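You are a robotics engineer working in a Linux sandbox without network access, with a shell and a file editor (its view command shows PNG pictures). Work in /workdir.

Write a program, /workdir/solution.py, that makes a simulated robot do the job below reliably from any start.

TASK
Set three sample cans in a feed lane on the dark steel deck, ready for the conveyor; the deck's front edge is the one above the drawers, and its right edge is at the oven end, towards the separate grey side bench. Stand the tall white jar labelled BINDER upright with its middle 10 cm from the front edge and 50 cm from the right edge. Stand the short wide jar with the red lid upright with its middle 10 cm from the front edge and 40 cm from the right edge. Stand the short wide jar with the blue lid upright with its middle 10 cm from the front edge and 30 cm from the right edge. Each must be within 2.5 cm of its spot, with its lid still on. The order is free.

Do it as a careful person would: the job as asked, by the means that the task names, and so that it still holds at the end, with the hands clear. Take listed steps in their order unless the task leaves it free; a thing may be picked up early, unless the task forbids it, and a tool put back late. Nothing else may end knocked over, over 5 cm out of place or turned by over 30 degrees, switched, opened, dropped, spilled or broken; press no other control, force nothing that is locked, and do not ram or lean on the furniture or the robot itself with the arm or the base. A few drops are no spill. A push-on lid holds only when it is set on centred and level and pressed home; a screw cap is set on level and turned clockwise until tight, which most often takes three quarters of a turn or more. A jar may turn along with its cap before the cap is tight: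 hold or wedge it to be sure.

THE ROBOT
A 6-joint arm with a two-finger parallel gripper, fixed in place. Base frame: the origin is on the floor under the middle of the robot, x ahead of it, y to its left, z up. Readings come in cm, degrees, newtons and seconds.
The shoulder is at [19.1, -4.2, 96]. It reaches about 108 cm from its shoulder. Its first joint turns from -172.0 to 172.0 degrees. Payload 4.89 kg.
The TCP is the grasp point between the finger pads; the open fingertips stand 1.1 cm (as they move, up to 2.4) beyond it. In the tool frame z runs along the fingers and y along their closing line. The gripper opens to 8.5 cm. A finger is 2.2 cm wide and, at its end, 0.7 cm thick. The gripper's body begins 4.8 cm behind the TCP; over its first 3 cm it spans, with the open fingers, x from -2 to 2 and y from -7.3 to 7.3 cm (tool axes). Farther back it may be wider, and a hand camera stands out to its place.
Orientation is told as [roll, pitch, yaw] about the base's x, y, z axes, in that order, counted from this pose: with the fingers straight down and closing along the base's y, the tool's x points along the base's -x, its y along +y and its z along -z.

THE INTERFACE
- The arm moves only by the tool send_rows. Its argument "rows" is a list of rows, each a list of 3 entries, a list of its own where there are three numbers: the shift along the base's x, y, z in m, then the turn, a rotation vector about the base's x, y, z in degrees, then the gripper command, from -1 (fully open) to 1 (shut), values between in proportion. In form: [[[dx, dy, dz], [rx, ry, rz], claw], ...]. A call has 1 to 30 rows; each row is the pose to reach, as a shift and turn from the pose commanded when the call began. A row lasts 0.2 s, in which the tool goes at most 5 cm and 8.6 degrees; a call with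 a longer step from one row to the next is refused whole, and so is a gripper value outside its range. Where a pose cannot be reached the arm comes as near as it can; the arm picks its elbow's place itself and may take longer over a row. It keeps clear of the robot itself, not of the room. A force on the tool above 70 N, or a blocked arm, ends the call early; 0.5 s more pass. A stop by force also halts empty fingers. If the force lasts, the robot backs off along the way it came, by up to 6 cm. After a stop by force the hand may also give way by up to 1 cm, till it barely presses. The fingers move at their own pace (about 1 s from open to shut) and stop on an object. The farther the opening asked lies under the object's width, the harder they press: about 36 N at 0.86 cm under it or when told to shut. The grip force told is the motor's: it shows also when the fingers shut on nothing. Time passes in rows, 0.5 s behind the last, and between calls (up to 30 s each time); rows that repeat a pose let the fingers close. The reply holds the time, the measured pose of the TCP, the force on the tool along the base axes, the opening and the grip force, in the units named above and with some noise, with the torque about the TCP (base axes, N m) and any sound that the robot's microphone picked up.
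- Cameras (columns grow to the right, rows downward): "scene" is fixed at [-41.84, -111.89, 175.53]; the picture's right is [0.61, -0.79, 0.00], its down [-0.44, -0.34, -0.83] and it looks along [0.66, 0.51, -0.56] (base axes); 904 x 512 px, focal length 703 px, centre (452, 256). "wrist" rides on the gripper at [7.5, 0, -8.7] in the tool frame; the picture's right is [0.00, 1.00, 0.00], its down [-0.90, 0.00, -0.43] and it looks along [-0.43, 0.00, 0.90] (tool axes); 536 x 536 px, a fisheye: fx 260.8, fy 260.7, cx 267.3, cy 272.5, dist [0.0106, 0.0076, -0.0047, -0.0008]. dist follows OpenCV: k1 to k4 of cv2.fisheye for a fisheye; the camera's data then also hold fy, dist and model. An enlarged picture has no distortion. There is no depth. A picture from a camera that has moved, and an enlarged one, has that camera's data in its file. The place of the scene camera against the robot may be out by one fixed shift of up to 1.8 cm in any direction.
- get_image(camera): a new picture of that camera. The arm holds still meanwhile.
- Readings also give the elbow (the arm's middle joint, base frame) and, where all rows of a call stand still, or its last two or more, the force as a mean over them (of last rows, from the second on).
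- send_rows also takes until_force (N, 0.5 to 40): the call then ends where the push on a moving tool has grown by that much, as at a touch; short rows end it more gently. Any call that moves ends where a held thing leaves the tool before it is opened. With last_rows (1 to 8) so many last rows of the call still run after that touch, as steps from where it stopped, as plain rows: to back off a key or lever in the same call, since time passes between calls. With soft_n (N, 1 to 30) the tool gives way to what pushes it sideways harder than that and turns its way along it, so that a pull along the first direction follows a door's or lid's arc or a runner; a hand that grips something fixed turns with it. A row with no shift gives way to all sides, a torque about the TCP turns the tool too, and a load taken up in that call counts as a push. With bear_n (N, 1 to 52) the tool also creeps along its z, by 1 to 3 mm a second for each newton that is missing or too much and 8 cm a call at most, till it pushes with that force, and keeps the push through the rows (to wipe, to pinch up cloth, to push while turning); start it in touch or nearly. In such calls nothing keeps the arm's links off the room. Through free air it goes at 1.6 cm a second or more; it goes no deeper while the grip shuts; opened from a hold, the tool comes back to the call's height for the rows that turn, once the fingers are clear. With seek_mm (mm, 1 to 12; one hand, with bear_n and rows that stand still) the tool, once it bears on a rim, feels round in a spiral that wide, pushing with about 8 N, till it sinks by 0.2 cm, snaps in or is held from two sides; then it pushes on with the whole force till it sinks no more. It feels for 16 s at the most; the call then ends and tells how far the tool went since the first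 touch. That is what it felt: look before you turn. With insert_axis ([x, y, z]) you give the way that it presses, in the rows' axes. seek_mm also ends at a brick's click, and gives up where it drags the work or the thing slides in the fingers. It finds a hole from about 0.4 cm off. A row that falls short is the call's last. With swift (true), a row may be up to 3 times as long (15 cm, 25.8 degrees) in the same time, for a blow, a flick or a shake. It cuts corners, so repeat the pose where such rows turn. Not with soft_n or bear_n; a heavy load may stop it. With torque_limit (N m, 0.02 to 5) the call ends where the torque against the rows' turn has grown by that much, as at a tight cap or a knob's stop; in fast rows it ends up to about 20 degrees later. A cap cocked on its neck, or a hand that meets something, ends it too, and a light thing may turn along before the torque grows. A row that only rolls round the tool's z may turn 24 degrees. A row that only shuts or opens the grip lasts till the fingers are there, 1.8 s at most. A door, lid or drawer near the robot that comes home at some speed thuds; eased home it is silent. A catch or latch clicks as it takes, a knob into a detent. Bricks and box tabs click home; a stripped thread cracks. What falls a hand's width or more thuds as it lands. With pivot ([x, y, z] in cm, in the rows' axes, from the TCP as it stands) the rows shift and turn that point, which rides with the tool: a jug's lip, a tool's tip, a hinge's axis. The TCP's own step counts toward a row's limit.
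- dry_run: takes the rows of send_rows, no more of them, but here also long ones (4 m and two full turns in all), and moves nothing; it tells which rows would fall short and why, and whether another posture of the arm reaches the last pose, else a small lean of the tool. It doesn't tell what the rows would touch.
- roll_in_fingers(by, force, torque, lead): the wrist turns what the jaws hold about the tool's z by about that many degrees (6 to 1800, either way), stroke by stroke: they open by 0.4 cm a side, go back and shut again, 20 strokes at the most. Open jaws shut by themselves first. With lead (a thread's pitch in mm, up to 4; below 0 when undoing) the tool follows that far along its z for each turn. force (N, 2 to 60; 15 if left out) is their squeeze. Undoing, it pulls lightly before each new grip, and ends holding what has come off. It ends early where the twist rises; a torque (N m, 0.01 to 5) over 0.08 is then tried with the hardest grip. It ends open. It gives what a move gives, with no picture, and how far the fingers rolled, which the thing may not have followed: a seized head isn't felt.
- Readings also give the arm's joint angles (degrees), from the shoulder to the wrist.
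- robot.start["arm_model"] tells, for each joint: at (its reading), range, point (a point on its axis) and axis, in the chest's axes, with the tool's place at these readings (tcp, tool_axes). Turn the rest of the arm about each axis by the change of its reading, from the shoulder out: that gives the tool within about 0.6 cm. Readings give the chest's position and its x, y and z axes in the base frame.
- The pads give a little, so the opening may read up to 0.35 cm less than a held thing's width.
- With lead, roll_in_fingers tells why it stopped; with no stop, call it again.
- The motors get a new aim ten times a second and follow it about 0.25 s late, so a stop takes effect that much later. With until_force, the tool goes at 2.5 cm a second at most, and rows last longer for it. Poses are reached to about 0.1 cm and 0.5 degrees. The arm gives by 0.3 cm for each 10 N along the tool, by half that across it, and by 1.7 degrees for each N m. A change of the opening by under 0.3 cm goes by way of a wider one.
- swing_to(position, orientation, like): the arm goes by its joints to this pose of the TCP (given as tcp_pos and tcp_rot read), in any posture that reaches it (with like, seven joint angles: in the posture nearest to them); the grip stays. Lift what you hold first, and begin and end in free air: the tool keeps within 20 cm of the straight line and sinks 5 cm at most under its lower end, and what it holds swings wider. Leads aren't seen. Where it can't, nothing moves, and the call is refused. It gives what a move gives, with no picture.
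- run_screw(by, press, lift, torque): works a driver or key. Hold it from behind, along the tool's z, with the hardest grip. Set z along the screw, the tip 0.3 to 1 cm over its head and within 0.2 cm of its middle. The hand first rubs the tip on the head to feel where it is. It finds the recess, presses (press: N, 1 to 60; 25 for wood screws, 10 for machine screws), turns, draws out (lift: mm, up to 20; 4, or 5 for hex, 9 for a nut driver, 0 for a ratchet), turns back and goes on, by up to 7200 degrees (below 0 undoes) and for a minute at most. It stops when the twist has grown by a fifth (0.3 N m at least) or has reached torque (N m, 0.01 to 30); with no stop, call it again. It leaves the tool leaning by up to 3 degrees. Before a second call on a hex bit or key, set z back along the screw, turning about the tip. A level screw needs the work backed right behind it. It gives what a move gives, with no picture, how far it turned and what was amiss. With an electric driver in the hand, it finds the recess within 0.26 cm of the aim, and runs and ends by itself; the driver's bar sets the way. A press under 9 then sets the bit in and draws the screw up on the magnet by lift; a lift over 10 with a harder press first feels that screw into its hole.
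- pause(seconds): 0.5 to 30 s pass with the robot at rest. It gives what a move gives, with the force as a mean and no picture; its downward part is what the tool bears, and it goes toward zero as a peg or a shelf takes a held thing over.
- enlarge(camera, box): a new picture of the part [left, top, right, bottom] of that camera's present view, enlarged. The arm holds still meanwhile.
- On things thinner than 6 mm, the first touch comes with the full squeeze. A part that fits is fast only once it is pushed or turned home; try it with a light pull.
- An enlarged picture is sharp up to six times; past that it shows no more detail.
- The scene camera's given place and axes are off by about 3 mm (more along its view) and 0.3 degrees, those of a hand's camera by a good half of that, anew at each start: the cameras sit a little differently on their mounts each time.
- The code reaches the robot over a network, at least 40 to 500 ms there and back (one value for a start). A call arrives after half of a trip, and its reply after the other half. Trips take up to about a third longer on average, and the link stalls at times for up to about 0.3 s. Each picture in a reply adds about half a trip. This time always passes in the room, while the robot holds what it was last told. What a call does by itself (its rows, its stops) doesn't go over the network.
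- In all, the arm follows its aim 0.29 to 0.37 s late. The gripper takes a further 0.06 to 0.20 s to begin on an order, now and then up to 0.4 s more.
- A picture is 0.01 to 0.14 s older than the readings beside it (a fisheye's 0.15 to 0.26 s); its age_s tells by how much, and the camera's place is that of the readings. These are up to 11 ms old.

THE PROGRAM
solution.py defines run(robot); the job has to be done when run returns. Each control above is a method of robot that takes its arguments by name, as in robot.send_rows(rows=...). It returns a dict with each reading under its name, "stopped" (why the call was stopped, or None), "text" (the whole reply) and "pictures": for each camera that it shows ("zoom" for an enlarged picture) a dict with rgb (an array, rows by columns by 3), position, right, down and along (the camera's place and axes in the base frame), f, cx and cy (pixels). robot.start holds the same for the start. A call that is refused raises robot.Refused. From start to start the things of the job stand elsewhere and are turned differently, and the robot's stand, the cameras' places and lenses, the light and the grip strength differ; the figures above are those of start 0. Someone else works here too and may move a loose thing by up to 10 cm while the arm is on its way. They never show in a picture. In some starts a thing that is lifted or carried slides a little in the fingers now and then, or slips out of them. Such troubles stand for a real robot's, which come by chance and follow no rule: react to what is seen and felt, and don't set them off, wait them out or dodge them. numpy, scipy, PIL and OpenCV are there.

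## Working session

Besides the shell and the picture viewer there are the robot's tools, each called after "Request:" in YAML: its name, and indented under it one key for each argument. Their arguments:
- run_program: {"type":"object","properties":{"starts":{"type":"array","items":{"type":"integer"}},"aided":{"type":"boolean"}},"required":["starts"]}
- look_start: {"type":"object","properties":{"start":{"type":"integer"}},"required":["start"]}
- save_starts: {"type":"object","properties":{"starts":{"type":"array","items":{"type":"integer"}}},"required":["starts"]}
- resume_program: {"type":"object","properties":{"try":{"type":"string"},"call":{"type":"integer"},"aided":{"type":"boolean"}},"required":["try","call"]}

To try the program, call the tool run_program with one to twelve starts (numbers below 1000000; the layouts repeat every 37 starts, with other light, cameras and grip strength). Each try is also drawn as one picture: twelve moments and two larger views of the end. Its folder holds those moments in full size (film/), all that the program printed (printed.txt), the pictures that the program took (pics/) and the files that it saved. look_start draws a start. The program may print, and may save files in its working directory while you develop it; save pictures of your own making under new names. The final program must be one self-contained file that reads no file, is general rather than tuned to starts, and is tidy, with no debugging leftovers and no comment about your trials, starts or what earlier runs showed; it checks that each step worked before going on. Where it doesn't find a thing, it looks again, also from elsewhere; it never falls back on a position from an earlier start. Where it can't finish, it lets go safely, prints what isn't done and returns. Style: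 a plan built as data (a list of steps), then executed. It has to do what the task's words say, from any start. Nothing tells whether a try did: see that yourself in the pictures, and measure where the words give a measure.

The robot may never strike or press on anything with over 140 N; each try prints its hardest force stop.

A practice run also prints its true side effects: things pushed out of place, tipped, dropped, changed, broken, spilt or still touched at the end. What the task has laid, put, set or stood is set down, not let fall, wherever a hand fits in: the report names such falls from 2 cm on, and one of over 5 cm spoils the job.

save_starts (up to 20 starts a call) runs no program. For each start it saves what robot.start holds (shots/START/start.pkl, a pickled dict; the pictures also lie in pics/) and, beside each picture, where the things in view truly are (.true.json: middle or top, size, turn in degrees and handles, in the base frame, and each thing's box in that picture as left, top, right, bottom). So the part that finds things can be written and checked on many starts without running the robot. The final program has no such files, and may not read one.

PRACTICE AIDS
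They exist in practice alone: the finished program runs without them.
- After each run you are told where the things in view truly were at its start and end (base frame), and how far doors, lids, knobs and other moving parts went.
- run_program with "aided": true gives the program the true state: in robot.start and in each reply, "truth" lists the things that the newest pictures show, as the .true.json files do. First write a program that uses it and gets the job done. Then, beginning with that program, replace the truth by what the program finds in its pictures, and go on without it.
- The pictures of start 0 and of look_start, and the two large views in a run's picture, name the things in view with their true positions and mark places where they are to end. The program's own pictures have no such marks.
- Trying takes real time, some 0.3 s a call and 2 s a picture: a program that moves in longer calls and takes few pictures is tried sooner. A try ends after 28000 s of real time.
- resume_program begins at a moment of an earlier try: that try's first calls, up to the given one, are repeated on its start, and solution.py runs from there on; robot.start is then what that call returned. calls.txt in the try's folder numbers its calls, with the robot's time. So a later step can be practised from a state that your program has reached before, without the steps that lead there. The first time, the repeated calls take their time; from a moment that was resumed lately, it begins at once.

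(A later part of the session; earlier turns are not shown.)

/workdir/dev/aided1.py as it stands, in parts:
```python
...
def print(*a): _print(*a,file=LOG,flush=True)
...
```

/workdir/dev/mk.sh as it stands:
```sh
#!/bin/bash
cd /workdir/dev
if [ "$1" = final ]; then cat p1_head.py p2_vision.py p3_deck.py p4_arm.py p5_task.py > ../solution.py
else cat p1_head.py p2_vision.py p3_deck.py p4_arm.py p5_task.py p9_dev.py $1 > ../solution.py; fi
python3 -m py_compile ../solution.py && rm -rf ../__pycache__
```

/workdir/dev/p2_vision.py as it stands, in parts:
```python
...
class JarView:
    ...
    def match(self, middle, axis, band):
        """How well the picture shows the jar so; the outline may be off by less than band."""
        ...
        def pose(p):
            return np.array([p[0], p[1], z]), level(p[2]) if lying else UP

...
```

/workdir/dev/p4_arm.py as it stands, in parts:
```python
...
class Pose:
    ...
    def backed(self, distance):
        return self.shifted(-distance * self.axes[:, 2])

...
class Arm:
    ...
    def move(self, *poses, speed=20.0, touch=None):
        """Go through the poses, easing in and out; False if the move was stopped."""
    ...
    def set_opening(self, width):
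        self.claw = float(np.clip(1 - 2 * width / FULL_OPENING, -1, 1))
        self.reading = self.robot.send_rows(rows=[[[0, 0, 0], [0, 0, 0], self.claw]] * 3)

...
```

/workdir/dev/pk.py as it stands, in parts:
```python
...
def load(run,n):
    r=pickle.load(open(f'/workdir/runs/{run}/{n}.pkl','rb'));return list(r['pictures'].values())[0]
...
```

Request:
run_program:
  starts: [1006,1008,1010,1011,1013,1016,1017,1019,1020,1021,1022,1025]
  aided: true

```text
start 1006: the program ran to its end; ended at 145 s after 65 calls; force stops 0; side effects: none; picture: runs/011_start1006/film.png
truly, at the start (base frame, cm): binder jar middle [104.9, 25.7, 86.6], turned -1.0 degrees; front deck strip top [39.0, -35.0, 80.0], turned -90.0 degrees; iron ore jar middle [56.5, -30.5, 83.1], turned -90.0 degrees; limestone jar middle [56.5, -39.0, 83.1], turned -90.0 degrees; rear mixer button middle [57.9, -2.4, 85.6], slid to -0.0 (shut 0.0, open 0.4); front mixer button middle [57.9, 2.4, 85.6], slid to -0.0 (shut 0.0, open 0.4); emergency stop button middle [66.0, -2.0, 87.4], slid to 0.0 (shut 0.0, open 0.8); vial cap middle [55.1, -8.7, 86.5], turned -90.0 degrees; dose button middle [57.9, 7.2, 85.6], slid to -0.0 (shut 0.0, open 0.4); vial cap middle [55.1, -12.9, 86.5], turned -90.0 degrees; grams dial middle [57.9, 12.8, 86.0], turned to 0.0 degrees (shut 0.0, open 100.0); sample vial middle [55.1, -8.7, 83.5], turned -90.0 degrees; blank vial middle [59.3, -8.7, 83.5], turned -90.0 degrees; vial cap middle [55.1, -17.1, 86.5], turned -90.0 degrees; sample vial middle [55.1, -12.9, 83.5], turned -90.0 degrees; blank vial middle [59.3, -12.9, 83.5], turned -90.0 degrees
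truly, at the end (base frame, cm): binder jar middle [35.9, -67.8, 86.6], turned -82.0 degrees; front deck strip top [39.0, -35.0, 80.0], turned -90.0 degrees; iron ore jar middle [35.8, -77.7, 83.1], turned -128.0 degrees; limestone jar middle [35.8, -87.6, 83.1], turned -123.0 degrees; jar cap middle [35.9, -67.8, 92.6], turned -82.0 degrees; jar lid middle [35.8, -77.7, 85.9], turned -128.0 degrees; jar lid middle [35.8, -87.6, 85.9], turned -123.0 degrees; sponge middle [58.0, -56.5, 81.6]; oven door middle [68.6, -82.1, 114.4], turned to 0.0 degrees (shut 0.0, open 110.0); sample spoon middle [60.0, -48.0, 80.7], turned 0.0 degrees
truly, parts that move: rear mixer button slides from 0 (shut) to 4 (open) mm: -0 at the start, -0 to -0 on the way, -0 at the end; front mixer button slides from 0 (shut) to 4 (open) mm: -0 at the start, -0 to -0 on the way, -0 at the end; emergency stop button slides from 0 (shut) to 8 (open) mm: 0 at the start, 0 to 0 on the way, 0 at the end; dose button slides from 0 (shut) to 4 (open) mm: -0 at the start, -0 to -0 on the way, -0 at the end; grams dial turns from 0 (shut) to 100 (open) degrees: 0 at the start, 0 to 0 on the way, 0 at the end; oven door turns from 0 (shut) to 110 (open) degrees: 0 at the start, 0 to 0 on the way, 0 at the end; oven temperature dial turns from 0 (shut) to 270 (open) degrees: 0 at the start, 0 to 0 on the way, 0 at the end; oven switch turns from 0 (shut) to 60 (open) degrees: 0 at the start, 0 to 0 on the way, 0 at the end
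deck [  25.81 -117.78] yaw -0.05
The jar with the blue lid stands on its spot.
The jar with the red lid stands on its spot.
The BINDER jar stands on its spot.

start 1008: the program ran to its end; ended at 151 s after 65 calls; force stops 0; side effects: none; picture: runs/011_start1008/film.png
truly, at the start (base frame, cm): binder jar middle [112.3, -8.5, 86.6], turned -179.0 degrees; front deck strip top [34.0, -30.0, 80.0], turned -90.0 degrees; iron ore jar middle [51.5, -33.2, 83.1], turned -90.0 degrees; limestone jar middle [51.5, -41.7, 83.1], turned -90.0 degrees; vial cap middle [50.1, -11.4, 86.5], turned -90.0 degrees; emergency stop button middle [61.0, 3.0, 87.4], slid to 0.0 (shut 0.0, open 0.8); vial cap middle [50.1, -15.6, 86.5], turned -90.0 degrees; rear mixer button middle [52.9, 2.6, 85.6], slid to -0.0 (shut 0.0, open 0.4); vial cap middle [50.1, -19.8, 86.5], turned -90.0 degrees; blank vial middle [54.3, -11.4, 83.5], turned -90.0 degrees; sample vial middle [50.1, -11.4, 83.5], turned -90.0 degrees; front mixer button middle [52.9, 7.4, 85.6], slid to -0.0 (shut 0.0, open 0.4); blank vial middle [54.3, -15.6, 83.5], turned -90.0 degrees; sample vial middle [50.1, -15.6, 83.5], turned -90.0 degrees; vial cap middle [50.1, -24.0, 86.5], turned -90.0 degrees; small vial rack middle [52.2, -17.7, 82.1], turned -90.0 degrees
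truly, at the end (base frame, cm): binder jar middle [31.1, -62.9, 86.6], turned 92.0 degrees; front deck strip top [34.0, -30.0, 80.0], turned -90.0 degrees; iron ore jar middle [31.1, -72.6, 83.1], turned -120.0 degrees; limestone jar middle [31.0, -82.8, 83.1], turned -121.0 degrees; jar cap middle [31.1, -62.9, 92.6], turned 92.0 degrees; jar lid middle [31.1, -72.6, 85.9], turned -120.0 degrees; jar lid middle [31.0, -82.8, 85.9], turned -121.0 degrees; sponge middle [53.0, -59.2, 81.6]; sample spoon middle [55.0, -50.7, 80.7], turned 0.0 degrees; oven door middle [63.6, -77.1, 114.4], turned to 0.0 degrees (shut 0.0, open 110.0)
truly, parts that move: emergency stop button slides from 0 (shut) to 8 (open) mm: 0 at the start, 0 to 0 on the way, 0 at the end; rear mixer button slides from 0 (shut) to 4 (open) mm: -0 at the start, -0 to -0 on the way, -0 at the end; front mixer button slides from 0 (shut) to 4 (open) mm: -0 at the start, -0 to -0 on the way, -0 at the end; oven door turns from 0 (shut) to 110 (open) degrees: 0 at the start, 0 to 0 on the way, 0 at the end; oven temperature dial turns from 0 (shut) to 270 (open) degrees: 0 at the start, 0 to 0 on the way, 0 at the end; oven switch turns from 0 (shut) to 60 (open) degrees: 0 at the start, 0 to 0 on the way, 0 at the end; bench scale tare button slides from 0 (shut) to 2 (open) mm: -0 at the start, -0 to -0 on the way, -0 at the end; flux cupboard door turns from 0 (shut) to 110 (open) degrees: 0 at the start, 0 to 0 on the way, 0 at the end
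deck [  21.18 -112.72] yaw 0.21
The jar with the blue lid stands on its spot.
The jar with the red lid stands on its spot.
The BINDER jar stands on its spot.

start 1010: the program ran to its end; ended at 163 s after 65 calls; force stops 0; side effects: none; picture: runs/011_start1010/film.png
truly, at the start (base frame, cm): binder jar middle [85.3, 13.2, 86.6], turned 127.0 degrees; front deck strip top [34.0, -25.0, 80.0], turned -90.0 degrees; iron ore jar middle [51.5, -25.8, 83.1], turned -90.0 degrees; limestone jar middle [51.5, -34.3, 83.1], turned -90.0 degrees; jar lid middle [51.5, -34.3, 85.9], turned -90.0 degrees; jar lid middle [51.5, -25.8, 85.9], turned -90.0 degrees; vial cap middle [50.1, -16.6, 86.5], turned -90.0 degrees; vial cap middle [50.1, -12.4, 86.5], turned -90.0 degrees; rejected sample vial middle [50.1, -16.6, 83.5], turned -90.0 degrees; dosed sample vial middle [50.1, -12.4, 83.5], turned -90.0 degrees; vial cap middle [50.1, -8.2, 86.5], turned -90.0 degrees; sample vial middle [50.1, -8.2, 83.5], turned -90.0 degrees; small vial rack middle [52.2, -10.3, 82.1], turned -90.0 degrees; vial cap middle [50.1, -4.0, 86.5], turned -90.0 degrees; sponge middle [53.0, -51.8, 81.6]; sample spoon middle [55.0, -43.3, 80.7], turned 0.0 degrees
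truly, at the end (base frame, cm): binder jar middle [30.8, -57.8, 86.6], turned 1.0 degrees; front deck strip top [34.0, -25.0, 80.0], turned -90.0 degrees; iron ore jar middle [30.9, -68.2, 83.1], turned -130.0 degrees; limestone jar middle [30.8, -77.6, 83.1], turned -125.0 degrees; jar cap middle [30.8, -57.8, 92.6], turned 1.0 degrees; jar lid middle [30.9, -68.2, 85.9], turned -130.0 degrees; jar lid middle [30.8, -77.6, 85.9], turned -125.0 degrees; sponge middle [53.0, -51.8, 81.6]; sample spoon middle [55.0, -43.3, 80.7], turned 0.0 degrees; oven door middle [63.6, -72.1, 114.4], turned to 0.0 degrees (shut 0.0, open 110.0)
truly, parts that move: bench scale tare button slides from 0 (shut) to 2 (open) mm: -0 at the start, -0 to -0 on the way, -0 at the end; oven door turns from 0 (shut) to 110 (open) degrees: 0 at the start, 0 to 0 on the way, 0 at the end; oven temperature dial turns from 0 (shut) to 270 (open) degrees: 0 at the start, 0 to 0 on the way, 0 at the end; oven switch turns from 0 (shut) to 60 (open) degrees: 0 at the start, 0 to 0 on the way, 0 at the end; cup drawer slides from 0 (shut) to 400 (open) mm: 0 at the start, 0 to 0 on the way, 0 at the end; flux cupboard door turns from 0 (shut) to 110 (open) degrees: 0 at the start, 0 to 0 on the way, 0 at the end; emergency stop button slides from 0 (shut) to 8 (open) mm: 0 at the start, 0 to 0 on the way, 0 at the end; front mixer button slides from 0 (shut) to 4 (open) mm: -0 at the start, -0 to -0 on the way, -0 at the end
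deck [  20.92 -107.88] yaw 0.20
The jar with the blue lid stands on its spot.
The jar with the red lid stands on its spot.
The BINDER jar stands on its spot.

start 1011: the program ran to its end; ended at 175 s after 81 calls; force stops 0; side effects: none; picture: runs/011_start1011/film.png
truly, at the start (base frame, cm): binder jar middle [111.3, 11.2, 86.6], turned -46.0 degrees; front deck strip top [34.0, -40.0, 80.0], turned -90.0 degrees; iron ore jar middle [51.5, -36.4, 83.1], turned -90.0 degrees; limestone jar middle [51.5, -44.9, 83.1], turned -90.0 degrees; emergency stop button middle [61.0, -7.0, 87.4], slid to 0.0 (shut 0.0, open 0.8); vial cap middle [50.1, -14.6, 86.5], turned -90.0 degrees; rear mixer button middle [52.9, -7.4, 85.6], slid to -0.0 (shut 0.0, open 0.4); vial cap middle [50.1, -18.8, 86.5], turned -90.0 degrees; front mixer button middle [52.9, -2.6, 85.6], slid to -0.0 (shut 0.0, open 0.4); blank vial middle [54.3, -14.6, 83.5], turned -90.0 degrees; vial cap middle [50.1, -23.0, 86.5], turned -90.0 degrees; blank vial middle [54.3, -18.8, 83.5], turned -90.0 degrees; dose button middle [52.9, 2.2, 85.6], slid to -0.0 (shut 0.0, open 0.4); steel sample cup middle [65.0, -16.4, 82.0], turned -90.0 degrees; vial cap middle [50.1, -27.2, 86.5], turned -90.0 degrees; small vial rack middle [52.2, -20.9, 82.1], turned -90.0 degrees
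truly, at the end (base frame, cm): binder jar middle [30.8, -73.2, 86.6], turned -115.0 degrees; front deck strip top [34.0, -40.0, 80.0], turned -90.0 degrees; iron ore jar middle [30.6, -83.1, 83.1], turned -127.0 degrees; limestone jar middle [30.6, -93.2, 83.1], turned -121.0 degrees; jar cap middle [30.8, -73.2, 92.6], turned -115.0 degrees; jar lid middle [30.6, -83.1, 85.9], turned -127.0 degrees; jar lid middle [30.6, -93.2, 85.9], turned -121.0 degrees; sponge middle [53.0, -62.4, 81.6]; oven door middle [63.6, -87.1, 114.4], turned to 0.0 degrees (shut 0.0, open 110.0); sample spoon middle [55.0, -53.9, 80.7], turned 0.0 degrees
truly, parts that move: emergency stop button slides from 0 (shut) to 8 (open) mm: 0 at the start, 0 to 0 on the way, 0 at the end; rear mixer button slides from 0 (shut) to 4 (open) mm: -0 at the start, -0 to -0 on the way, -0 at the end; front mixer button slides from 0 (shut) to 4 (open) mm: -0 at the start, -0 to -0 on the way, -0 at the end; dose button slides from 0 (shut) to 4 (open) mm: -0 at the start, -0 to -0 on the way, -0 at the end; oven door turns from 0 (shut) to 110 (open) degrees: 0 at the start, 0 to 0 on the way, 0 at the end; oven temperature dial turns from 0 (shut) to 270 (open) degrees: 0 at the start, 0 to 0 on the way, 0 at the end; oven switch turns from 0 (shut) to 60 (open) degrees: 0 at the start, 0 to 0 on the way, 0 at the end; bench scale tare button slides from 0 (shut) to 2 (open) mm: -0 at the start, -0 to -0 on the way, -0 at the end
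deck [  20.61 -123.19] yaw 0.02
The jar with the blue lid stands on its spot.
The jar with the red lid stands on its spot.
The BINDER jar stands on its spot.

start 1013: the program ran to its end; ended at 136 s after 65 calls; force stops 0; side effects: none; picture: runs/011_start1013/film.png
truly, at the start (base frame, cm): binder jar middle [99.2, -3.4, 86.6], turned 113.0 degrees; front deck strip top [34.0, -35.0, 80.0], turned -90.0 degrees; iron ore jar middle [51.5, -38.3, 83.1], turned -90.0 degrees; limestone jar middle [51.5, -46.8, 83.1], turned -90.0 degrees; vial cap middle [50.1, -16.5, 86.5], turned -90.0 degrees; vial cap middle [50.1, -20.7, 86.5], turned -90.0 degrees; vial cap middle [50.1, -24.9, 86.5], turned -90.0 degrees; sample vial middle [50.1, -16.5, 83.5], turned -90.0 degrees; rear mixer button middle [52.9, -2.4, 85.6], slid to -0.0 (shut 0.0, open 0.4); sample vial middle [50.1, -20.7, 83.5], turned -90.0 degrees; blank vial middle [54.3, -16.5, 83.5], turned -90.0 degrees; vial cap middle [50.1, -29.1, 86.5], turned -90.0 degrees; blank vial middle [54.3, -20.7, 83.5], turned -90.0 degrees; emergency stop button middle [61.0, -2.0, 87.4], slid to 0.0 (shut 0.0, open 0.8); front mixer button middle [52.9, 2.4, 85.6], slid to -0.0 (shut 0.0, open 0.4); dosed sample vial middle [50.1, -24.9, 83.5], turned -90.0 degrees
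truly, at the end (base frame, cm): binder jar middle [30.9, -68.3, 86.6], turned 38.0 degrees; front deck strip top [34.0, -35.0, 80.0], turned -90.0 degrees; iron ore jar middle [30.8, -77.8, 83.1], turned -122.0 degrees; limestone jar middle [30.7, -87.8, 83.1], turned -119.0 degrees; jar cap middle [30.9, -68.3, 92.6], turned 38.0 degrees; jar lid middle [30.8, -77.8, 85.9], turned -122.0 degrees; jar lid middle [30.7, -87.8, 85.9], turned -119.0 degrees; sponge middle [53.0, -64.3, 81.6]; sample spoon middle [55.0, -55.8, 80.7], turned 0.0 degrees; oven door middle [63.6, -82.1, 114.4], turned to 0.0 degrees (shut 0.0, open 110.0)
truly, parts that move: rear mixer button slides from 0 (shut) to 4 (open) mm: -0 at the start, -0 to -0 on the way, -0 at the end; emergency stop button slides from 0 (shut) to 8 (open) mm: 0 at the start, 0 to 0 on the way, 0 at the end; front mixer button slides from 0 (shut) to 4 (open) mm: -0 at the start, -0 to -0 on the way, -0 at the end; oven door turns from 0 (shut) to 110 (open) degrees: 0 at the start, 0 to 0 on the way, 0 at the end; oven temperature dial turns from 0 (shut) to 270 (open) degrees: 0 at the start, 0 to 0 on the way, 0 at the end; oven switch turns from 0 (shut) to 60 (open) degrees: 0 at the start, 0 to 0 on the way, 0 at the end; bench scale tare button slides from 0 (shut) to 2 (open) mm: -0 at the start, -0 to -0 on the way, -0 at the end; flux cupboard door turns from 0 (shut) to 110 (open) degrees: 0 at the start, 0 to 0 on the way, 0 at the end
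deck [  20.77 -117.66] yaw 0.03
The jar with the blue lid stands on its spot.
The jar with the red lid stands on its spot.
The BINDER jar stands on its spot.

start 1016: the program ran to its end; ended at 145 s after 65 calls; force stops 0; side effects: none; picture: runs/011_start1016/film.png
truly, at the start (base frame, cm): binder jar middle [99.6, 20.6, 86.6], turned -51.0 degrees; front deck strip top [34.0, -30.0, 80.0], turned -90.0 degrees; iron ore jar middle [51.5, -26.9, 83.1], turned -90.0 degrees; limestone jar middle [51.5, -35.4, 83.1], turned -90.0 degrees
truly, at the end (base frame, cm): binder jar middle [30.8, -62.9, 86.6], turned -132.0 degrees; front deck strip top [34.0, -30.0, 80.0], turned -90.0 degrees; iron ore jar middle [30.6, -72.8, 83.1], turned -130.0 degrees; limestone jar middle [30.7, -82.8, 83.1], turned -125.0 degrees; jar cap middle [30.8, -62.9, 92.6], turned -132.0 degrees; jar lid middle [30.6, -72.8, 85.9], turned -130.0 degrees; jar lid middle [30.7, -82.8, 85.9], turned -125.0 degrees; sponge middle [53.0, -52.9, 81.6]; oven door middle [63.6, -77.1, 114.4], turned to 0.0 degrees (shut 0.0, open 110.0); sample spoon middle [55.0, -44.4, 80.7], turned 0.0 degrees
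truly, parts that move: bench scale tare button slides from 0 (shut) to 2 (open) mm: -0 at the start, -0 to -0 on the way, -0 at the end; oven door turns from 0 (shut) to 110 (open) degrees: 0 at the start, 0 to 0 on the way, 0 at the end; oven temperature dial turns from 0 (shut) to 270 (open) degrees: 0 at the start, 0 to 0 on the way, 0 at the end; oven switch turns from 0 (shut) to 60 (open) degrees: 0 at the start, 0 to 0 on the way, 0 at the end; cup drawer slides from 0 (shut) to 400 (open) mm: 0 at the start, 0 to 0 on the way, 0 at the end; flux cupboard door turns from 0 (shut) to 110 (open) degrees: 0 at the start, 0 to 0 on the way, 0 at the end; emergency stop button slides from 0 (shut) to 8 (open) mm: 0 at the start, 0 to 0 on the way, 0 at the end; rear mixer button slides from 0 (shut) to 4 (open) mm: -0 at the start, -0 to -0 on the way, -0 at the end
deck [  20.68 -112.99] yaw -0.11
The jar with the blue lid stands on its spot.
The jar with the red lid stands on its spot.
The BINDER jar stands on its spot.

start 1017: the program ran to its end; ended at 137 s after 65 calls; force stops 0; side effects: none; picture: runs/011_start1017/film.png
truly, at the start (base frame, cm): binder jar middle [108.9, 10.5, 86.6], turned 167.0 degrees; front deck strip top [34.0, -30.0, 80.0], turned -90.0 degrees; iron ore jar middle [51.5, -27.0, 83.1], turned -90.0 degrees; limestone jar middle [51.5, -35.5, 83.1], turned -90.0 degrees; sponge middle [53.0, -53.0, 81.6]; jar lid middle [51.5, -35.5, 85.9], turned -90.0 degrees; sample spoon middle [55.0, -44.5, 80.7], turned 0.0 degrees; jar lid middle [51.5, -27.0, 85.9], turned -90.0 degrees; oven door middle [63.6, -77.1, 114.4], turned to 0.0 degrees (shut 0.0, open 110.0)
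truly, at the end (base frame, cm): binder jar middle [30.7, -62.5, 86.6], turned 114.0 degrees; front deck strip top [34.0, -30.0, 80.0], turned -90.0 degrees; iron ore jar middle [31.0, -72.7, 83.1], turned -130.0 degrees; limestone jar middle [30.9, -82.7, 83.1], turned -125.0 degrees; jar cap middle [30.7, -62.5, 92.6], turned 114.0 degrees; jar lid middle [31.0, -72.7, 85.9], turned -130.0 degrees; jar lid middle [30.9, -82.7, 85.9], turned -125.0 degrees; sponge middle [53.0, -53.0, 81.6]; sample spoon middle [55.0, -44.5, 80.7], turned 0.0 degrees; oven door middle [63.6, -77.1, 114.4], turned to 0.0 degrees (shut 0.0, open 110.0)
truly, parts that move: oven door turns from 0 (shut) to 110 (open) degrees: 0 at the start, 0 to 0 on the way, 0 at the end; bench scale tare button slides from 0 (shut) to 2 (open) mm: -0 at the start, -0 to -0 on the way, -0 at the end; oven temperature dial turns from 0 (shut) to 270 (open) degrees: 0 at the start, 0 to 0 on the way, 0 at the end; oven switch turns from 0 (shut) to 60 (open) degrees: 0 at the start, 0 to 0 on the way, 0 at the end; cup drawer slides from 0 (shut) to 400 (open) mm: 0 at the start, 0 to 0 on the way, 0 at the end; emergency stop button slides from 0 (shut) to 8 (open) mm: 0 at the start, 0 to 0 on the way, 0 at the end; rear mixer button slides from 0 (shut) to 4 (open) mm: -0 at the start, -0 to -0 on the way, -0 at the end; grams dial turns from 0 (shut) to 100 (open) degrees: 0 at the start, 0 to 0 on the way, 0 at the end
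deck [  20.97 -112.63] yaw -0.15
The jar with the blue lid stands on its spot.
The jar with the red lid stands on its spot.
The BINDER jar stands on its spot.

start 1019: the program ran to its end; ended at 162 s after 65 calls; force stops 0; side effects: none; picture: runs/011_start1019/film.png
truly, at the start (base frame, cm): binder jar middle [90.3, 2.7, 86.6], turned -173.0 degrees; front deck strip top [34.0, -30.0, 80.0], turned -90.0 degrees; iron ore jar middle [51.5, -25.7, 83.1], turned -90.0 degrees; limestone jar middle [51.5, -34.2, 83.1], turned -90.0 degrees; jar lid middle [51.5, -25.7, 85.9], turned -90.0 degrees; vial cap middle [50.1, -16.5, 86.5], turned -90.0 degrees; jar lid middle [51.5, -34.2, 85.9], turned -90.0 degrees; vial cap middle [50.1, -12.3, 86.5], turned -90.0 degrees; rejected sample vial middle [50.1, -16.5, 83.5], turned -90.0 degrees; vial cap middle [50.1, -8.1, 86.5], turned -90.0 degrees; bench scale tare button middle [61.9, -27.2, 81.9], slid to -0.0 (shut 0.0, open 0.2); dosed sample vial middle [50.1, -12.3, 83.5], turned -90.0 degrees; vial cap middle [50.1, -3.9, 86.5], turned -90.0 degrees; small vial rack middle [52.2, -10.2, 82.1], turned -90.0 degrees; blank vial middle [54.3, -8.1, 83.5], turned -90.0 degrees; sample vial middle [50.1, -8.1, 83.5], turned -90.0 degrees
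truly, at the end (base frame, cm): binder jar middle [30.9, -62.7, 86.6], turned 108.0 degrees; front deck strip top [34.0, -30.0, 80.0], turned -90.0 degrees; iron ore jar middle [31.0, -72.9, 83.1], turned -131.0 degrees; limestone jar middle [30.9, -83.2, 83.1], turned -126.0 degrees; jar cap middle [30.9, -62.7, 92.6], turned 108.0 degrees; jar lid middle [31.0, -72.9, 85.9], turned -131.0 degrees; jar lid middle [30.9, -83.2, 85.9], turned -126.0 degrees; sponge middle [53.0, -51.7, 81.6]; oven door middle [63.6, -77.1, 114.4], turned to 0.0 degrees (shut 0.0, open 110.0); sample spoon middle [55.0, -43.2, 80.7], turned 0.0 degrees
truly, parts that move: bench scale tare button slides from 0 (shut) to 2 (open) mm: -0 at the start, -0 to -0 on the way, -0 at the end; oven door turns from 0 (shut) to 110 (open) degrees: 0 at the start, 0 to 0 on the way, 0 at the end; oven temperature dial turns from 0 (shut) to 270 (open) degrees: 0 at the start, 0 to 0 on the way, 0 at the end; oven switch turns from 0 (shut) to 60 (open) degrees: 0 at the start, 0 to 0 on the way, 0 at the end; cup drawer slides from 0 (shut) to 400 (open) mm: 0 at the start, 0 to 0 on the way, 0 at the end; flux cupboard door turns from 0 (shut) to 110 (open) degrees: 0 at the start, 0 to 0 on the way, 0 at the end; emergency stop button slides from 0 (shut) to 8 (open) mm: 0 at the start, 0 to 0 on the way, 0 at the end; front mixer button slides from 0 (shut) to 4 (open) mm: -0 at the start, -0 to -0 on the way, -0 at the end
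deck [  20.79 -113.01] yaw -0.29
The jar with the blue lid stands on its spot.
The jar with the red lid stands on its spot.
The BINDER jar stands on its spot.

start 1020: the program ran to its end; ended at 136 s after 65 calls; force stops 0; side effects: none; picture: runs/011_start1020/film.png
truly, at the start (base frame, cm): binder jar middle [101.5, 29.5, 86.6], turned 169.0 degrees; front deck strip top [34.0, -25.0, 80.0], turned -90.0 degrees; iron ore jar middle [51.5, -28.3, 83.1], turned -90.0 degrees; limestone jar middle [51.5, -36.8, 83.1], turned -90.0 degrees; jar lid middle [51.5, -36.8, 85.9], turned -90.0 degrees; jar lid middle [51.5, -28.3, 85.9], turned -90.0 degrees; vial cap middle [50.1, -19.1, 86.5], turned -90.0 degrees; vial cap middle [50.1, -14.9, 86.5], turned -90.0 degrees; sponge middle [53.0, -54.3, 81.6]
truly, at the end (base frame, cm): binder jar middle [30.8, -58.1, 86.6], turned 85.0 degrees; front deck strip top [34.0, -25.0, 80.0], turned -90.0 degrees; iron ore jar middle [30.8, -68.0, 83.1], turned -128.0 degrees; limestone jar middle [30.8, -77.7, 83.1], turned -123.0 degrees; jar cap middle [30.8, -58.1, 92.6], turned 85.0 degrees; jar lid middle [30.8, -68.0, 85.9], turned -128.0 degrees; jar lid middle [30.8, -77.7, 85.9], turned -123.0 degrees; sponge middle [53.0, -54.3, 81.6]; sample spoon middle [55.0, -45.8, 80.7], turned 0.0 degrees; oven door middle [63.6, -72.1, 114.4], turned to 0.0 degrees (shut 0.0, open 110.0)
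truly, parts that move: bench scale tare button slides from 0 (shut) to 2 (open) mm: -0 at the start, -0 to -0 on the way, -0 at the end; oven door turns from 0 (shut) to 110 (open) degrees: 0 at the start, 0 to 0 on the way, 0 at the end; oven temperature dial turns from 0 (shut) to 270 (open) degrees: 0 at the start, 0 to 0 on the way, 0 at the end; oven switch turns from 0 (shut) to 60 (open) degrees: 0 at the start, 0 to 0 on the way, 0 at the end; flux cupboard door turns from 0 (shut) to 110 (open) degrees: 0 at the start, 0 to 0 on the way, 0 at the end; cup drawer slides from 0 (shut) to 400 (open) mm: 0 at the start, 0 to 0 on the way, 0 at the end; emergency stop button slides from 0 (shut) to 8 (open) mm: 0 at the start, 0 to 0 on the way, 0 at the end; rear mixer button slides from 0 (shut) to 4 (open) mm: -0 at the start, -0 to -0 on the way, -0 at the end
deck [  20.66 -108.08] yaw -0.17
The jar with the blue lid stands on its spot.
The jar with the red lid stands on its spot.
The BINDER jar stands on its spot.

start 1021: the program ran to its end; ended at 142 s after 65 calls; force stops 0; side effects: none; picture: runs/011_start1021/film.png
truly, at the start (base frame, cm): binder jar middle [89.9, 9.0, 86.6], turned 81.0 degrees; front deck strip top [34.0, -30.0, 80.0], turned -90.0 degrees; iron ore jar middle [51.5, -30.7, 83.1], turned -90.0 degrees; limestone jar middle [51.5, -39.2, 83.1], turned -90.0 degrees; sponge middle [53.0, -56.7, 81.6]; jar lid middle [51.5, -39.2, 85.9], turned -90.0 degrees
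truly, at the end (base frame, cm): binder jar middle [31.0, -62.6, 86.6], turned -24.0 degrees; front deck strip top [34.0, -30.0, 80.0], turned -90.0 degrees; iron ore jar middle [31.0, -72.8, 83.1], turned -127.0 degrees; limestone jar middle [31.0, -82.6, 83.1], turned -122.0 degrees; jar cap middle [31.0, -62.6, 92.6], turned -24.0 degrees; jar lid middle [31.0, -72.8, 85.9], turned -127.0 degrees; jar lid middle [31.0, -82.6, 85.9], turned -122.0 degrees; sponge middle [53.0, -56.7, 81.6]; sample spoon middle [55.0, -48.2, 80.7], turned 0.0 degrees; oven door middle [63.6, -77.1, 114.4], turned to 0.0 degrees (shut 0.0, open 110.0)
truly, parts that move: bench scale tare button slides from 0 (shut) to 2 (open) mm: -0 at the start, -0 to -0 on the way, -0 at the end; oven door turns from 0 (shut) to 110 (open) degrees: 0 at the start, 0 to 0 on the way, 0 at the end; oven temperature dial turns from 0 (shut) to 270 (open) degrees: 0 at the start, 0 to 0 on the way, 0 at the end; oven switch turns from 0 (shut) to 60 (open) degrees: 0 at the start, 0 to 0 on the way, 0 at the end; rear mixer button slides from 0 (shut) to 4 (open) mm: -0 at the start, -0 to -0 on the way, -0 at the end; cup drawer slides from 0 (shut) to 400 (open) mm: 0 at the start, 0 to 0 on the way, 0 at the end; flux cupboard door turns from 0 (shut) to 110 (open) degrees: 0 at the start, 0 to 0 on the way, 0 at the end; emergency stop button slides from 0 (shut) to 8 (open) mm: 0 at the start, 0 to 0 on the way, 0 at the end
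deck [  20.86 -112.38] yaw -0.01
The jar with the blue lid stands on its spot.
The jar with the red lid stands on its spot.
The BINDER jar stands on its spot.

start 1022: the program ran to its end; ended at 142 s after 65 calls; force stops 0; side effects: none; picture: runs/011_start1022/film.png
truly, at the start (base frame, cm): binder jar middle [107.9, 19.5, 86.6], turned -98.0 degrees; front deck strip top [39.0, -30.0, 80.0], turned -90.0 degrees; iron ore jar middle [56.5, -33.6, 83.1], turned -90.0 degrees; limestone jar middle [56.5, -42.1, 83.1], turned -90.0 degrees; vial cap middle [55.1, -11.8, 86.5], turned -90.0 degrees; vial cap middle [55.1, -16.0, 86.5], turned -90.0 degrees; vial cap middle [55.1, -20.2, 86.5], turned -90.0 degrees; blank vial middle [59.3, -11.8, 83.5], turned -90.0 degrees; rear mixer button middle [57.9, 2.6, 85.6], slid to -0.0 (shut 0.0, open 0.4); emergency stop button middle [66.0, 3.0, 87.4], slid to 0.0 (shut 0.0, open 0.8); sample vial middle [55.1, -16.0, 83.5], turned -90.0 degrees; blank vial middle [59.3, -16.0, 83.5], turned -90.0 degrees; vial cap middle [55.1, -24.4, 86.5], turned -90.0 degrees; dosed sample vial middle [55.1, -20.2, 83.5], turned -90.0 degrees; small vial rack middle [57.2, -18.1, 82.1], turned -90.0 degrees; front mixer button middle [57.9, 7.4, 85.6], slid to -0.0 (shut 0.0, open 0.4)
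truly, at the end (base frame, cm): binder jar middle [35.9, -62.4, 86.6], turned -172.0 degrees; front deck strip top [39.0, -30.0, 80.0], turned -90.0 degrees; iron ore jar middle [36.0, -72.8, 83.1], turned -124.0 degrees; limestone jar middle [35.9, -82.7, 83.1], turned -120.0 degrees; jar cap middle [35.9, -62.4, 92.6], turned -172.0 degrees; jar lid middle [36.0, -72.8, 85.9], turned -124.0 degrees; jar lid middle [35.9, -82.7, 85.9], turned -120.0 degrees; sponge middle [58.0, -59.6, 81.6]; sample spoon middle [60.0, -51.1, 80.7], turned 0.0 degrees; oven door middle [68.6, -77.1, 114.4], turned to 0.0 degrees (shut 0.0, open 110.0)
truly, parts that move: rear mixer button slides from 0 (shut) to 4 (open) mm: -0 at the start, -0 to -0 on the way, -0 at the end; emergency stop button slides from 0 (shut) to 8 (open) mm: 0 at the start, 0 to 0 on the way, 0 at the end; front mixer button slides from 0 (shut) to 4 (open) mm: -0 at the start, -0 to -0 on the way, -0 at the end; oven door turns from 0 (shut) to 110 (open) degrees: 0 at the start, 0 to 0 on the way, 0 at the end; oven temperature dial turns from 0 (shut) to 270 (open) degrees: 0 at the start, 0 to 0 on the way, 0 at the end; oven switch turns from 0 (shut) to 60 (open) degrees: 0 at the start, 0 to 0 on the way, 0 at the end; bench scale tare button slides from 0 (shut) to 2 (open) mm: -0 at the start, -0 to -0 on the way, -0 at the end; flux cupboard door turns from 0 (shut) to 110 (open) degrees: 0 at the start, 0 to 0 on the way, 0 at the end
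deck [  25.94 -112.79] yaw -0.07
The jar with the blue lid stands on its spot.
The jar with the red lid stands on its spot.
The BINDER jar stands on its spot.

start 1025: the program ran to its end; ended at 143 s after 65 calls; force stops 0; side effects: none; picture: runs/011_start1025/film.png
truly, at the start (base frame, cm): binder jar middle [93.5, 27.2, 86.6], turned 30.0 degrees; front deck strip top [34.0, -30.0, 80.0], turned -90.0 degrees; iron ore jar middle [51.5, -26.3, 83.1], turned -90.0 degrees; limestone jar middle [51.5, -34.8, 83.1], turned -90.0 degrees; jar lid middle [51.5, -34.8, 85.9], turned -90.0 degrees; jar lid middle [51.5, -26.3, 85.9], turned -90.0 degrees; vial cap middle [50.1, -17.1, 86.5], turned -90.0 degrees; vial cap middle [50.1, -12.9, 86.5], turned -90.0 degrees; rejected sample vial middle [50.1, -17.1, 83.5], turned -90.0 degrees; bench scale tare button middle [61.9, -27.8, 81.9], slid to -0.0 (shut 0.0, open 0.2); porcelain crucible middle [64.0, -37.3, 82.0], turned -90.0 degrees; sample spoon middle [55.0, -43.8, 80.7], turned 0.0 degrees; dosed sample vial middle [50.1, -12.9, 83.5], turned -90.0 degrees; vial cap middle [50.1, -8.7, 86.5], turned -90.0 degrees; small vial rack middle [52.2, -10.8, 82.1], turned -90.0 degrees; sponge middle [53.0, -52.3, 81.6]
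truly, at the end (base frame, cm): binder jar middle [30.6, -63.0, 86.6], turned -58.0 degrees; front deck strip top [34.0, -30.0, 80.0], turned -90.0 degrees; iron ore jar middle [30.5, -72.9, 83.1], turned -131.0 degrees; limestone jar middle [30.5, -83.0, 83.1], turned -126.0 degrees; jar cap middle [30.6, -63.0, 92.6], turned -58.0 degrees; jar lid middle [30.5, -72.9, 85.9], turned -131.0 degrees; jar lid middle [30.5, -83.0, 85.9], turned -126.0 degrees; sponge middle [53.0, -52.3, 81.6]; oven door middle [63.6, -77.1, 114.4], turned to 0.0 degrees (shut 0.0, open 110.0); sample spoon middle [55.0, -43.8, 80.7], turned 0.0 degrees
truly, parts that move: bench scale tare button slides from 0 (shut) to 2 (open) mm: -0 at the start, -0 to -0 on the way, -0 at the end; oven door turns from 0 (shut) to 110 (open) degrees: 0 at the start, 0 to 0 on the way, 0 at the end; oven temperature dial turns from 0 (shut) to 270 (open) degrees: 0 at the start, 0 to 0 on the way, 0 at the end; oven switch turns from 0 (shut) to 60 (open) degrees: 0 at the start, 0 to 0 on the way, 0 at the end; cup drawer slides from 0 (shut) to 400 (open) mm: 0 at the start, 0 to 0 on the way, 0 at the end; flux cupboard door turns from 0 (shut) to 110 (open) degrees: 0 at the start, 0 to 0 on the way, 0 at the end; emergency stop button slides from 0 (shut) to 8 (open) mm: 0 at the start, 0 to 0 on the way, 0 at the end; front mixer button slides from 0 (shut) to 4 (open) mm: -0 at the start, -0 to -0 on the way, -0 at the end
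deck [  20.43 -112.95] yaw -0.11
The jar with the blue lid stands on its spot.
The jar with the red lid stands on its spot.
The BINDER jar stands on its spot.
```

```bash
cd /workdir/dev; cat > ana.py <<'E'
import sys,re,glob,ast,numpy as np
for d in sys.argv[1:]:
    L=open(d+'/log.txt').read().split('\n')
    pos={};out=[];scores={};hold=[];touch=[]
    for l in L:
        m=re.match(r'(\d+) get_image .*?\} (\[.*\])',l)
        if m:
            for n,c,t in ast.literal_eval(m[2]):
                if n in pos and 0.25<np.linalg.norm(np.subtract(c,pos[n]))<25: out.append(f'{n}@{m[1]} {np.round(np.subtract(c,pos[n]),1)} tilt{t}')
                pos[n]=c
        m=re.match(r'\s+sight (\w+) -> (None|.*score=(?:np.float64\()?([\d.]+))',l)
        if m: scores.setdefault(m[1][0],[]).append(float(m[3]) if m[3] else 0)
        m=re.match(r'\s+choose_hold (\w+) -> .*height=([\d.]+).*azimuth=(?:np.float64\()?([-\d.]+).*lean=(\d+)',l)
        if m: hold.append(f'{m[1][0]}{m[2]}/{float(m[3]):.0f}/{m[4]}'); h=float(m[2])
        m=re.match(r'(\d+) send_rows \d+ t [\d.]+ (\[.*?\]) .* w ([\d.]+) .*as much as',l)
        if m: touch.append('%.1f'%(ast.literal_eval(m[2])[2]-80-h)+'w'+m[3][:3])
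    print(d.split('start')[-1],' '.join(hold),'| touch',' '.join(touch),'| min',' '.join(f'{k}{min([x for x in v if x] or [0]):.2f}'+'!'*v.count(0) for k,v in scores.items()),out or '')
E
python3 ana.py ../runs/01[01]_*; grep -n "sight\|get_image" ../runs/011_start1011/log.txt | cut -c1-150 | tail -24
```

```text
40 b4.4/-44/20 r4.4/-38/20 w9.8/14/42 | touch -0.0w5.5 -0.1w5.4 0.0w5.8 | min b0.87 r0.77 w0.65 
51 b4.4/-46/20 r4.4/-40/20 w9.8/-2/42 | touch 0.0w5.5 -0.0w5.4 -0.1w5.7 | min b0.89 r0.73 w0.70 
52 b4.4/-31/20 r4.4/-23/20 w9.8/3/42 | touch 0.1w5.5 -0.0w5.5 0.1w5.6 | min b0.87 r0.65 w0.77 
55 b4.4/-38/20 r4.4/-31/20 w13.0/11/42 | touch -0.0w5.5 0.0w5.5 1.7w5.0 | min b0.86 r0.78 w0.74 
61 b4.4/-46/20 r4.4/-40/20 w9.8/24/42 | touch -0.0w5.5 0.1w5.5 0.0w5.8 | min b0.87 r0.76 w0.69 
67 b4.4/-45/20 r4.4/-39/20 w9.8/8/42 | touch 0.0w5.4 0.0w5.5 0.0w5.7 | min b0.88 r0.77 w0.73 
68 b4.4/-38/20 r4.4/-30/20 w9.8/6/42 | touch -0.1w5.4 0.1w5.5 0.1w5.9 | min b0.88 r0.71 w0.73 
73 b4.4/-33/20 r4.4/-24/20 w9.8/19/42 | touch 0.1w5.5 0.1w5.5 0.1w5.9 | min b0.88 r0.76 w0.72 
1006 b4.4/-38/20 r4.4/-31/20 w9.8/15/42 | touch 0.1w5.5 0.1w5.4 -0.1w5.9 | min b0.85 r0.71 w0.69 
1008 b4.4/-42/20 r4.4/-41/20 w9.8/20/58 | touch -0.0w5.4 0.0w5.5 0.1w5.9 | min b0.83 r0.76 w0.58 
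1010 b4.4/-37/20 r4.4/-29/20 w9.8/59/42 | touch 0.0w5.5 0.0w5.5 0.1w5.7 | min b0.86 r0.85 w0.59 
1011 b4.4/-45/20 r4.4/-39/20 r4.4/-75/20 w9.8/6/50 | touch 0.1w5.4 -0.1w5.4 -0.0w5.5 0.0w5.8 | min b0.88 r0.80 w0.67 ['iron@60 [1.2 0.2 0. ] tilt0']
1013 b4.4/-46/20 r4.4/-40/20 w9.8/-2/42 | touch 0.0w5.5 0.1w5.5 0.5w5.6 | min b0.88 r0.76 w0.71 
1016 b4.4/-38/20 r4.4/-31/20 w9.8/12/42 | touch 0.0w5.4 0.1w5.5 0.1w5.8 | min b0.88 r0.62 w0.70 
1017 b4.4/-38/20 r4.4/-30/20 w13.0/-14/42 | touch -0.0w5.5 0.0w5.5 0.0w5.0 | min b0.85 r0.68 w0.73 
1019 b4.4/-37/20 r4.4/-29/20 w9.8/12/42 | touch 0.0w5.5 0.1w5.5 0.0w5.7 | min b0.80 r0.81 w0.71 
1020 b4.4/-39/20 r4.4/-32/20 w9.8/17/42 | touch 0.1w5.5 0.1w5.5 0.0w5.8 | min b0.86 r0.76 w0.75 
1021 b4.4/-41/20 r4.4/-34/20 w9.8/36/42 | touch 0.0w5.5 0.1w5.5 0.0w5.8 | min b0.84 r0.71 w0.68 
1022 b4.4/-40/20 r4.4/-34/20 w9.8/11/42 | touch -0.1w5.4 -0.0w5.5 -0.1w5.6 | min b0.89 r0.80 w0.75 
1025 b4.4/-38/20 r4.4/-30/20 w9.8/17/42 | touch 0.0w5.5 0.0w5.5 -0.0w5.9 | min b0.88 r0.66 w0.70 
62:44 get_image {'camera': 'wrist'} [('bind', [111.3, 11.2, 86.6], 0), ('iron', [29.4, -83.3, 83.1], 0), ('lime', [30.6, -93.2, 83.1], 0)]
63:    sight red -> Sighting(middle=array([ 29.15, -83.68,  83.25]), axis=array([0., 0., 1.]), score=0.8404521922443564)
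65:46 get_image {'camera': 'wrist'} [('bind', [111.3, 11.2, 86.6], 0), ('iron', [29.4, -83.3, 83.1], 0), ('lime', [30.6, -93.2, 83.1], 0)]
66:    sight red -> Sighting(middle=array([ 29.1 , -83.43,  83.25]), axis=array([0., 0., 1.]), score=0.8944295883178711)
70:49 get_image {'camera': 'wrist'} [('bind', [111.3, 11.2, 86.6], 0), ('iron', [29.4, -83.3, 83.1], 0), ('lime', [30.6, -93.2, 83.1], 0)]
71:    sight red -> Sighting(middle=array([ 29.2 , -83.43,  83.25]), axis=array([0., 0., 1.]), score=0.9096621847836971)
73:51 get_image {'camera': 'wrist'} [('bind', [111.3, 11.2, 86.6], 0), ('iron', [29.4, -83.3, 83.1], 0), ('lime', [30.6, -93.2, 83.1], 0)]
74:    sight red -> Sighting(middle=array([ 29.2 , -83.43,  83.25]), axis=array([0., 0., 1.]), score=0.9243234423376819)
86:60 get_image {'camera': 'wrist'} [('bind', [111.3, 11.2, 86.6], 0), ('iron', [30.6, -83.1, 83.1], 0), ('lime', [30.6, -93.2, 83.1], 0)]
87:    sight red -> Sighting(middle=array([ 30.45, -83.43,  83.25]), axis=array([0., 0., 1.]), score=0.8017044676285884)
89:62 get_image {'camera': 'wrist'} [('bind', [111.3, 11.2, 86.6], 0), ('iron', [30.6, -83.1, 83.1], 0), ('lime', [30.6, -93.2, 83.1], 0)]
90:    sight white -> Sighting(middle=array([111.31,  10.95,  86.75]), axis=array([0., 0., 1.]), score=0.9115222732599356)
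92:64 get_image {'camera': 'wrist'} [('bind', [111.3, 11.2, 86.6], 0), ('iron', [30.6, -83.1, 83.1], 0), ('lime', [30.6, -93.2, 83.1], 0)]
93:    sight white -> Sighting(middle=array([111.11,  11.  ,  86.75]), axis=array([0., 0., 1.]), score=0.9800841192421359)
97:67 get_image {'camera': 'wrist'} [('bind', [111.3, 11.2, 86.6], 0), ('iron', [30.6, -83.1, 83.1], 0), ('lime', [30.6, -93.2, 83.1], 0)]
98:    sight white -> Sighting(middle=array([111.41,  11.05,  86.75]), axis=array([0., 0., 1.]), score=0.8808686351039554)
100:69 get_image {'camera': 'wrist'} [('bind', [111.3, 11.2, 86.6], 0), ('iron', [30.6, -83.1, 83.1], 0), ('lime', [30.6, -93.2, 83.1], 0)]
101:    sight white -> Sighting(middle=array([111.26,  11.05,  86.75]), axis=array([0., 0., 1.]), score=0.8057218035370347)
114:79 get_image {'camera': 'wrist'} [('bind', [30.8, -73.2, 86.6], 0), ('iron', [30.6, -83.1, 83.1], 0), ('lime', [30.6, -93.2, 83.1], 0)]
115:    sight white -> Sighting(middle=array([ 30.59, -73.33,  86.75]), axis=array([0., 0., 1.]), score=0.6745001500765482)
117:81 get_image {'camera': 'wrist'} [('bind', [30.8, -73.2, 86.6], 0), ('iron', [30.6, -83.1, 83.1], 0), ('lime', [30.6, -93.2, 83.1], 0)]
118:    sight blue -> Sighting(middle=array([ 30.4 , -93.58,  83.25]), axis=array([0., 0., 1.]), score=0.9070143780723754)
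119:    sight red -> Sighting(middle=array([ 30.45, -83.43,  83.25]), axis=array([0., 0., 1.]), score=0.8018961166654037)
120:    sight white -> Sighting(middle=array([ 30.59, -73.33,  86.75]), axis=array([0., 0., 1.]), score=0.6868368448680648)
```

```bash
cd /workdir/dev; cat > moved.py <<'E'
import sys,glob,pickle,numpy as np,collections
for d in sys.argv[1:]:
    P=collections.defaultdict(list)
    for f in sorted(glob.glob(d+'/[0-9]*.pkl')):
        r=pickle.load(open(f,'rb'))
        for t in r.get('truth') or []:
            c=t.get('centre') or t.get('top')
            if c is None: continue
            if not any(np.linalg.norm(np.subtract(c,q))<0.3 for q,_ in P[t['name']]): P[t['name']].append((c,f[-7:-4]))
    print(d.split('start')[-1],{k:len(v) for k,v in P.items() if len(v)>1})
E
python3 moved.py ../runs/01[01]_* | cut -d' ' -f2- | python3 -c "
import sys,collections
c=collections.Counter(str(sorted(eval(l).items())) for l in sys.stdin)
for k,v in c.items(): print(v,k)"; sed -n 50,62p ../runs/011_start1011/log.txt | cut -c1-170;  tail -22 ../runs/010_start55/log.txt | head -14 | cut -c1-170
```

```text
1 [('binder jar', 2), ('blank vial', 2), ('dosing cap', 2), ('iron ore jar', 2), ('jar cap', 2), ('jar lid', 4), ('limestone jar', 2), ('porcelain crucible', 2), ('sample vial', 2), ('steel sample cup', 3), ('vial cap', 4)]
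16 [('binder jar', 2), ('blank vial', 2), ('iron ore jar', 2), ('jar cap', 2), ('jar lid', 4), ('limestone jar', 2), ('porcelain crucible', 2), ('sample vial', 2), ('steel sample cup', 3), ('vial cap', 4)]
1 [('binder jar', 2), ('blank vial', 2), ('iron ore jar', 2), ('jar cap', 2), ('jar lid', 4), ('limestone jar', 2), ('porcelain crucible', 2), ('sample vial', 2), ('steel sample cup', 2), ('vial cap', 4)]
1 [('binder jar', 2), ('blank vial', 2), ('iron ore jar', 3), ('jar cap', 2), ('jar lid', 5), ('limestone jar', 2), ('porcelain crucible', 2), ('sample vial', 2), ('steel sample cup', 3), ('vial cap', 4)]
1 [('binder jar', 2), ('iron ore jar', 2), ('jar cap', 2), ('jar lid', 4), ('limestone jar', 2), ('porcelain crucible', 2), ('sample vial', 2), ('steel sample cup', 3), ('vial cap', 4)]
    sight red -> Sighting(middle=array([ 51.33, -36.52,  83.25]), axis=array([0., 0., 1.]), score=0.9496455550193786)
36 send_rows 13 t 69.4 [51.39, -36.51, 84.24] [0.5, -20.1, -38.9] F [0.2, 0.3, 0.1] w 7.37 0.0  
37 send_rows 3 t 71.2 [51.38, -36.51, 84.26] [0.5, -20.2, -39.0] F [0.3, -0.8, -0.3] w 5.41 23.5  
    pick red -> True
38 send_rows 5 t 73.1 [51.36, -36.49, 87.31] [-0.1, -19.9, -38.7] F [-0.1, -0.2, -0.4] w 5.41 23.2  
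39 send_rows 24 t 78.8 [30.61, -83.16, 87.91] [-0.2, -19.9, -73.7] F [-0.2, 0.7, -1.2] w 5.41 23.3  
    carry red -> True
40 send_rows 17 t 82.4 [30.53, -83.21, 84.28] [0.3, -20.2, -73.9] F [0.5, 0.7, 0.7] w 5.41 23.3 stopped in row 15: the force on the tool changed by as much as was asked; 
41 send_rows 3 t 84.2 [30.53, -83.21, 84.29] [0.4, -20.2, -73.9] F [0.3, -0.9, -0.4] w 7.84 0.4  
42 send_rows 8 t 86.6 [29.54, -79.89, 93.84] [-0.4, -20.3, -73.6] F [0.1, 0.1, 0.2] w 7.84 0.1  
    set_down red -> True
43 send_rows 13 t 90.0 [24.7, -70.24, 105.02] [0.0, -12.0, -19.9] F [0.1, -0.8, 0.2] w 7.84 0.1  
44 get_image {'camera': 'wrist'} [('bind', [111.3, 11.2, 86.6], 0), ('iron', [29.4, -83.3, 83.1], 0), ('lime', [30.6, -93.2, 83.1], 0)]
52 send_rows 9 t 114.7 [104.69, 9.81, 97.55] [-0.2, -42.0, 11.2] F [-0.1, 0.1, 0.1] w 5.89 0.0  
53 get_image {'camera': 'wrist'} [('bind', [108.9, 10.5, 86.6], 0), ('iron', [30.8, -72.5, 83.1], 0), ('lime', [30.8, -82.4, 83.1], 0)]
    sight white -> Sighting(middle=array([108.75,  10.51,  86.75]), axis=array([0., 0., 1.]), score=0.9457338490071834)
54 send_rows 13 t 119.2 [108.77, 10.61, 93.0] [0.3, -41.7, 10.4] F [0.1, 0.1, -0.2] w 5.89 0.2  
55 send_rows 3 t 121.0 [108.77, 10.6, 93.01] [0.3, -41.7, 10.4] F [-0.6, -0.1, 0.1] w 5.01 41.6  
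    pick white -> True
56 send_rows 5 t 122.9 [108.74, 10.4, 95.93] [-0.1, -42.1, 10.6] F [0.4, 0.3, -0.7] w 5.01 40.9  
57 send_rows 22 t 128.2 [59.22, -16.77, 103.07] [-0.1, -42.3, -21.4] F [-0.3, -0.2, -0.2] w 5.01 41.5  
58 send_rows 22 t 133.4 [30.87, -62.56, 96.33] [0.4, -41.8, -68.3] F [0.9, -0.7, -1.4] w 5.01 41.9  
    carry white -> True
59 send_rows 17 t 135.8 [30.83, -62.56, 94.66] [-0.2, -42.1, -68.0] F [-0.6, -0.8, 0.9] w 5.01 41.5 stopped in row 9: the force on the tool changed by as much as was aske
60 send_rows 3 t 137.7 [30.91, -62.49, 94.65] [-0.1, -42.1, -68.4] F [0.2, 0.3, -0.1] w 7.29 0.1  
61 send_rows 8 t 140.1 [28.47, -56.25, 102.04] [-0.1, -42.1, -68.4] F [0.4, -0.1, -0.1] w 7.29 0.1  
    set_down white -> True
```

```bash
cd /workdir/dev; sed -n 38,43p ../runs/011_start1011/calls.txt | cut -c1-150; cat > t_res.py <<'E'

def run(robot):
    a=Arm(robot); a.claw=1.0
    def show(tag):
        r=robot.get_image(camera="wrist"); _pk.dump(r,open(tag+".pkl","wb"))
        print(tag,a.position,a.opening,[(t["centre"],t["tilt"]) for t in r["truth"] if t["name"].startswith("iron")])
    show("a")
    a.set_opening(7.8); show("b")
    a.move(a.pose.backed(10),speed=10); show("c")
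E
./mk.sh t_res.py
```

```text
38 73.1 s send_rows
39 78.8 s send_rows
40 82.4 s send_rows
41 84.2 s send_rows
42 86.6 s send_rows
43 90.0 s send_rows
```

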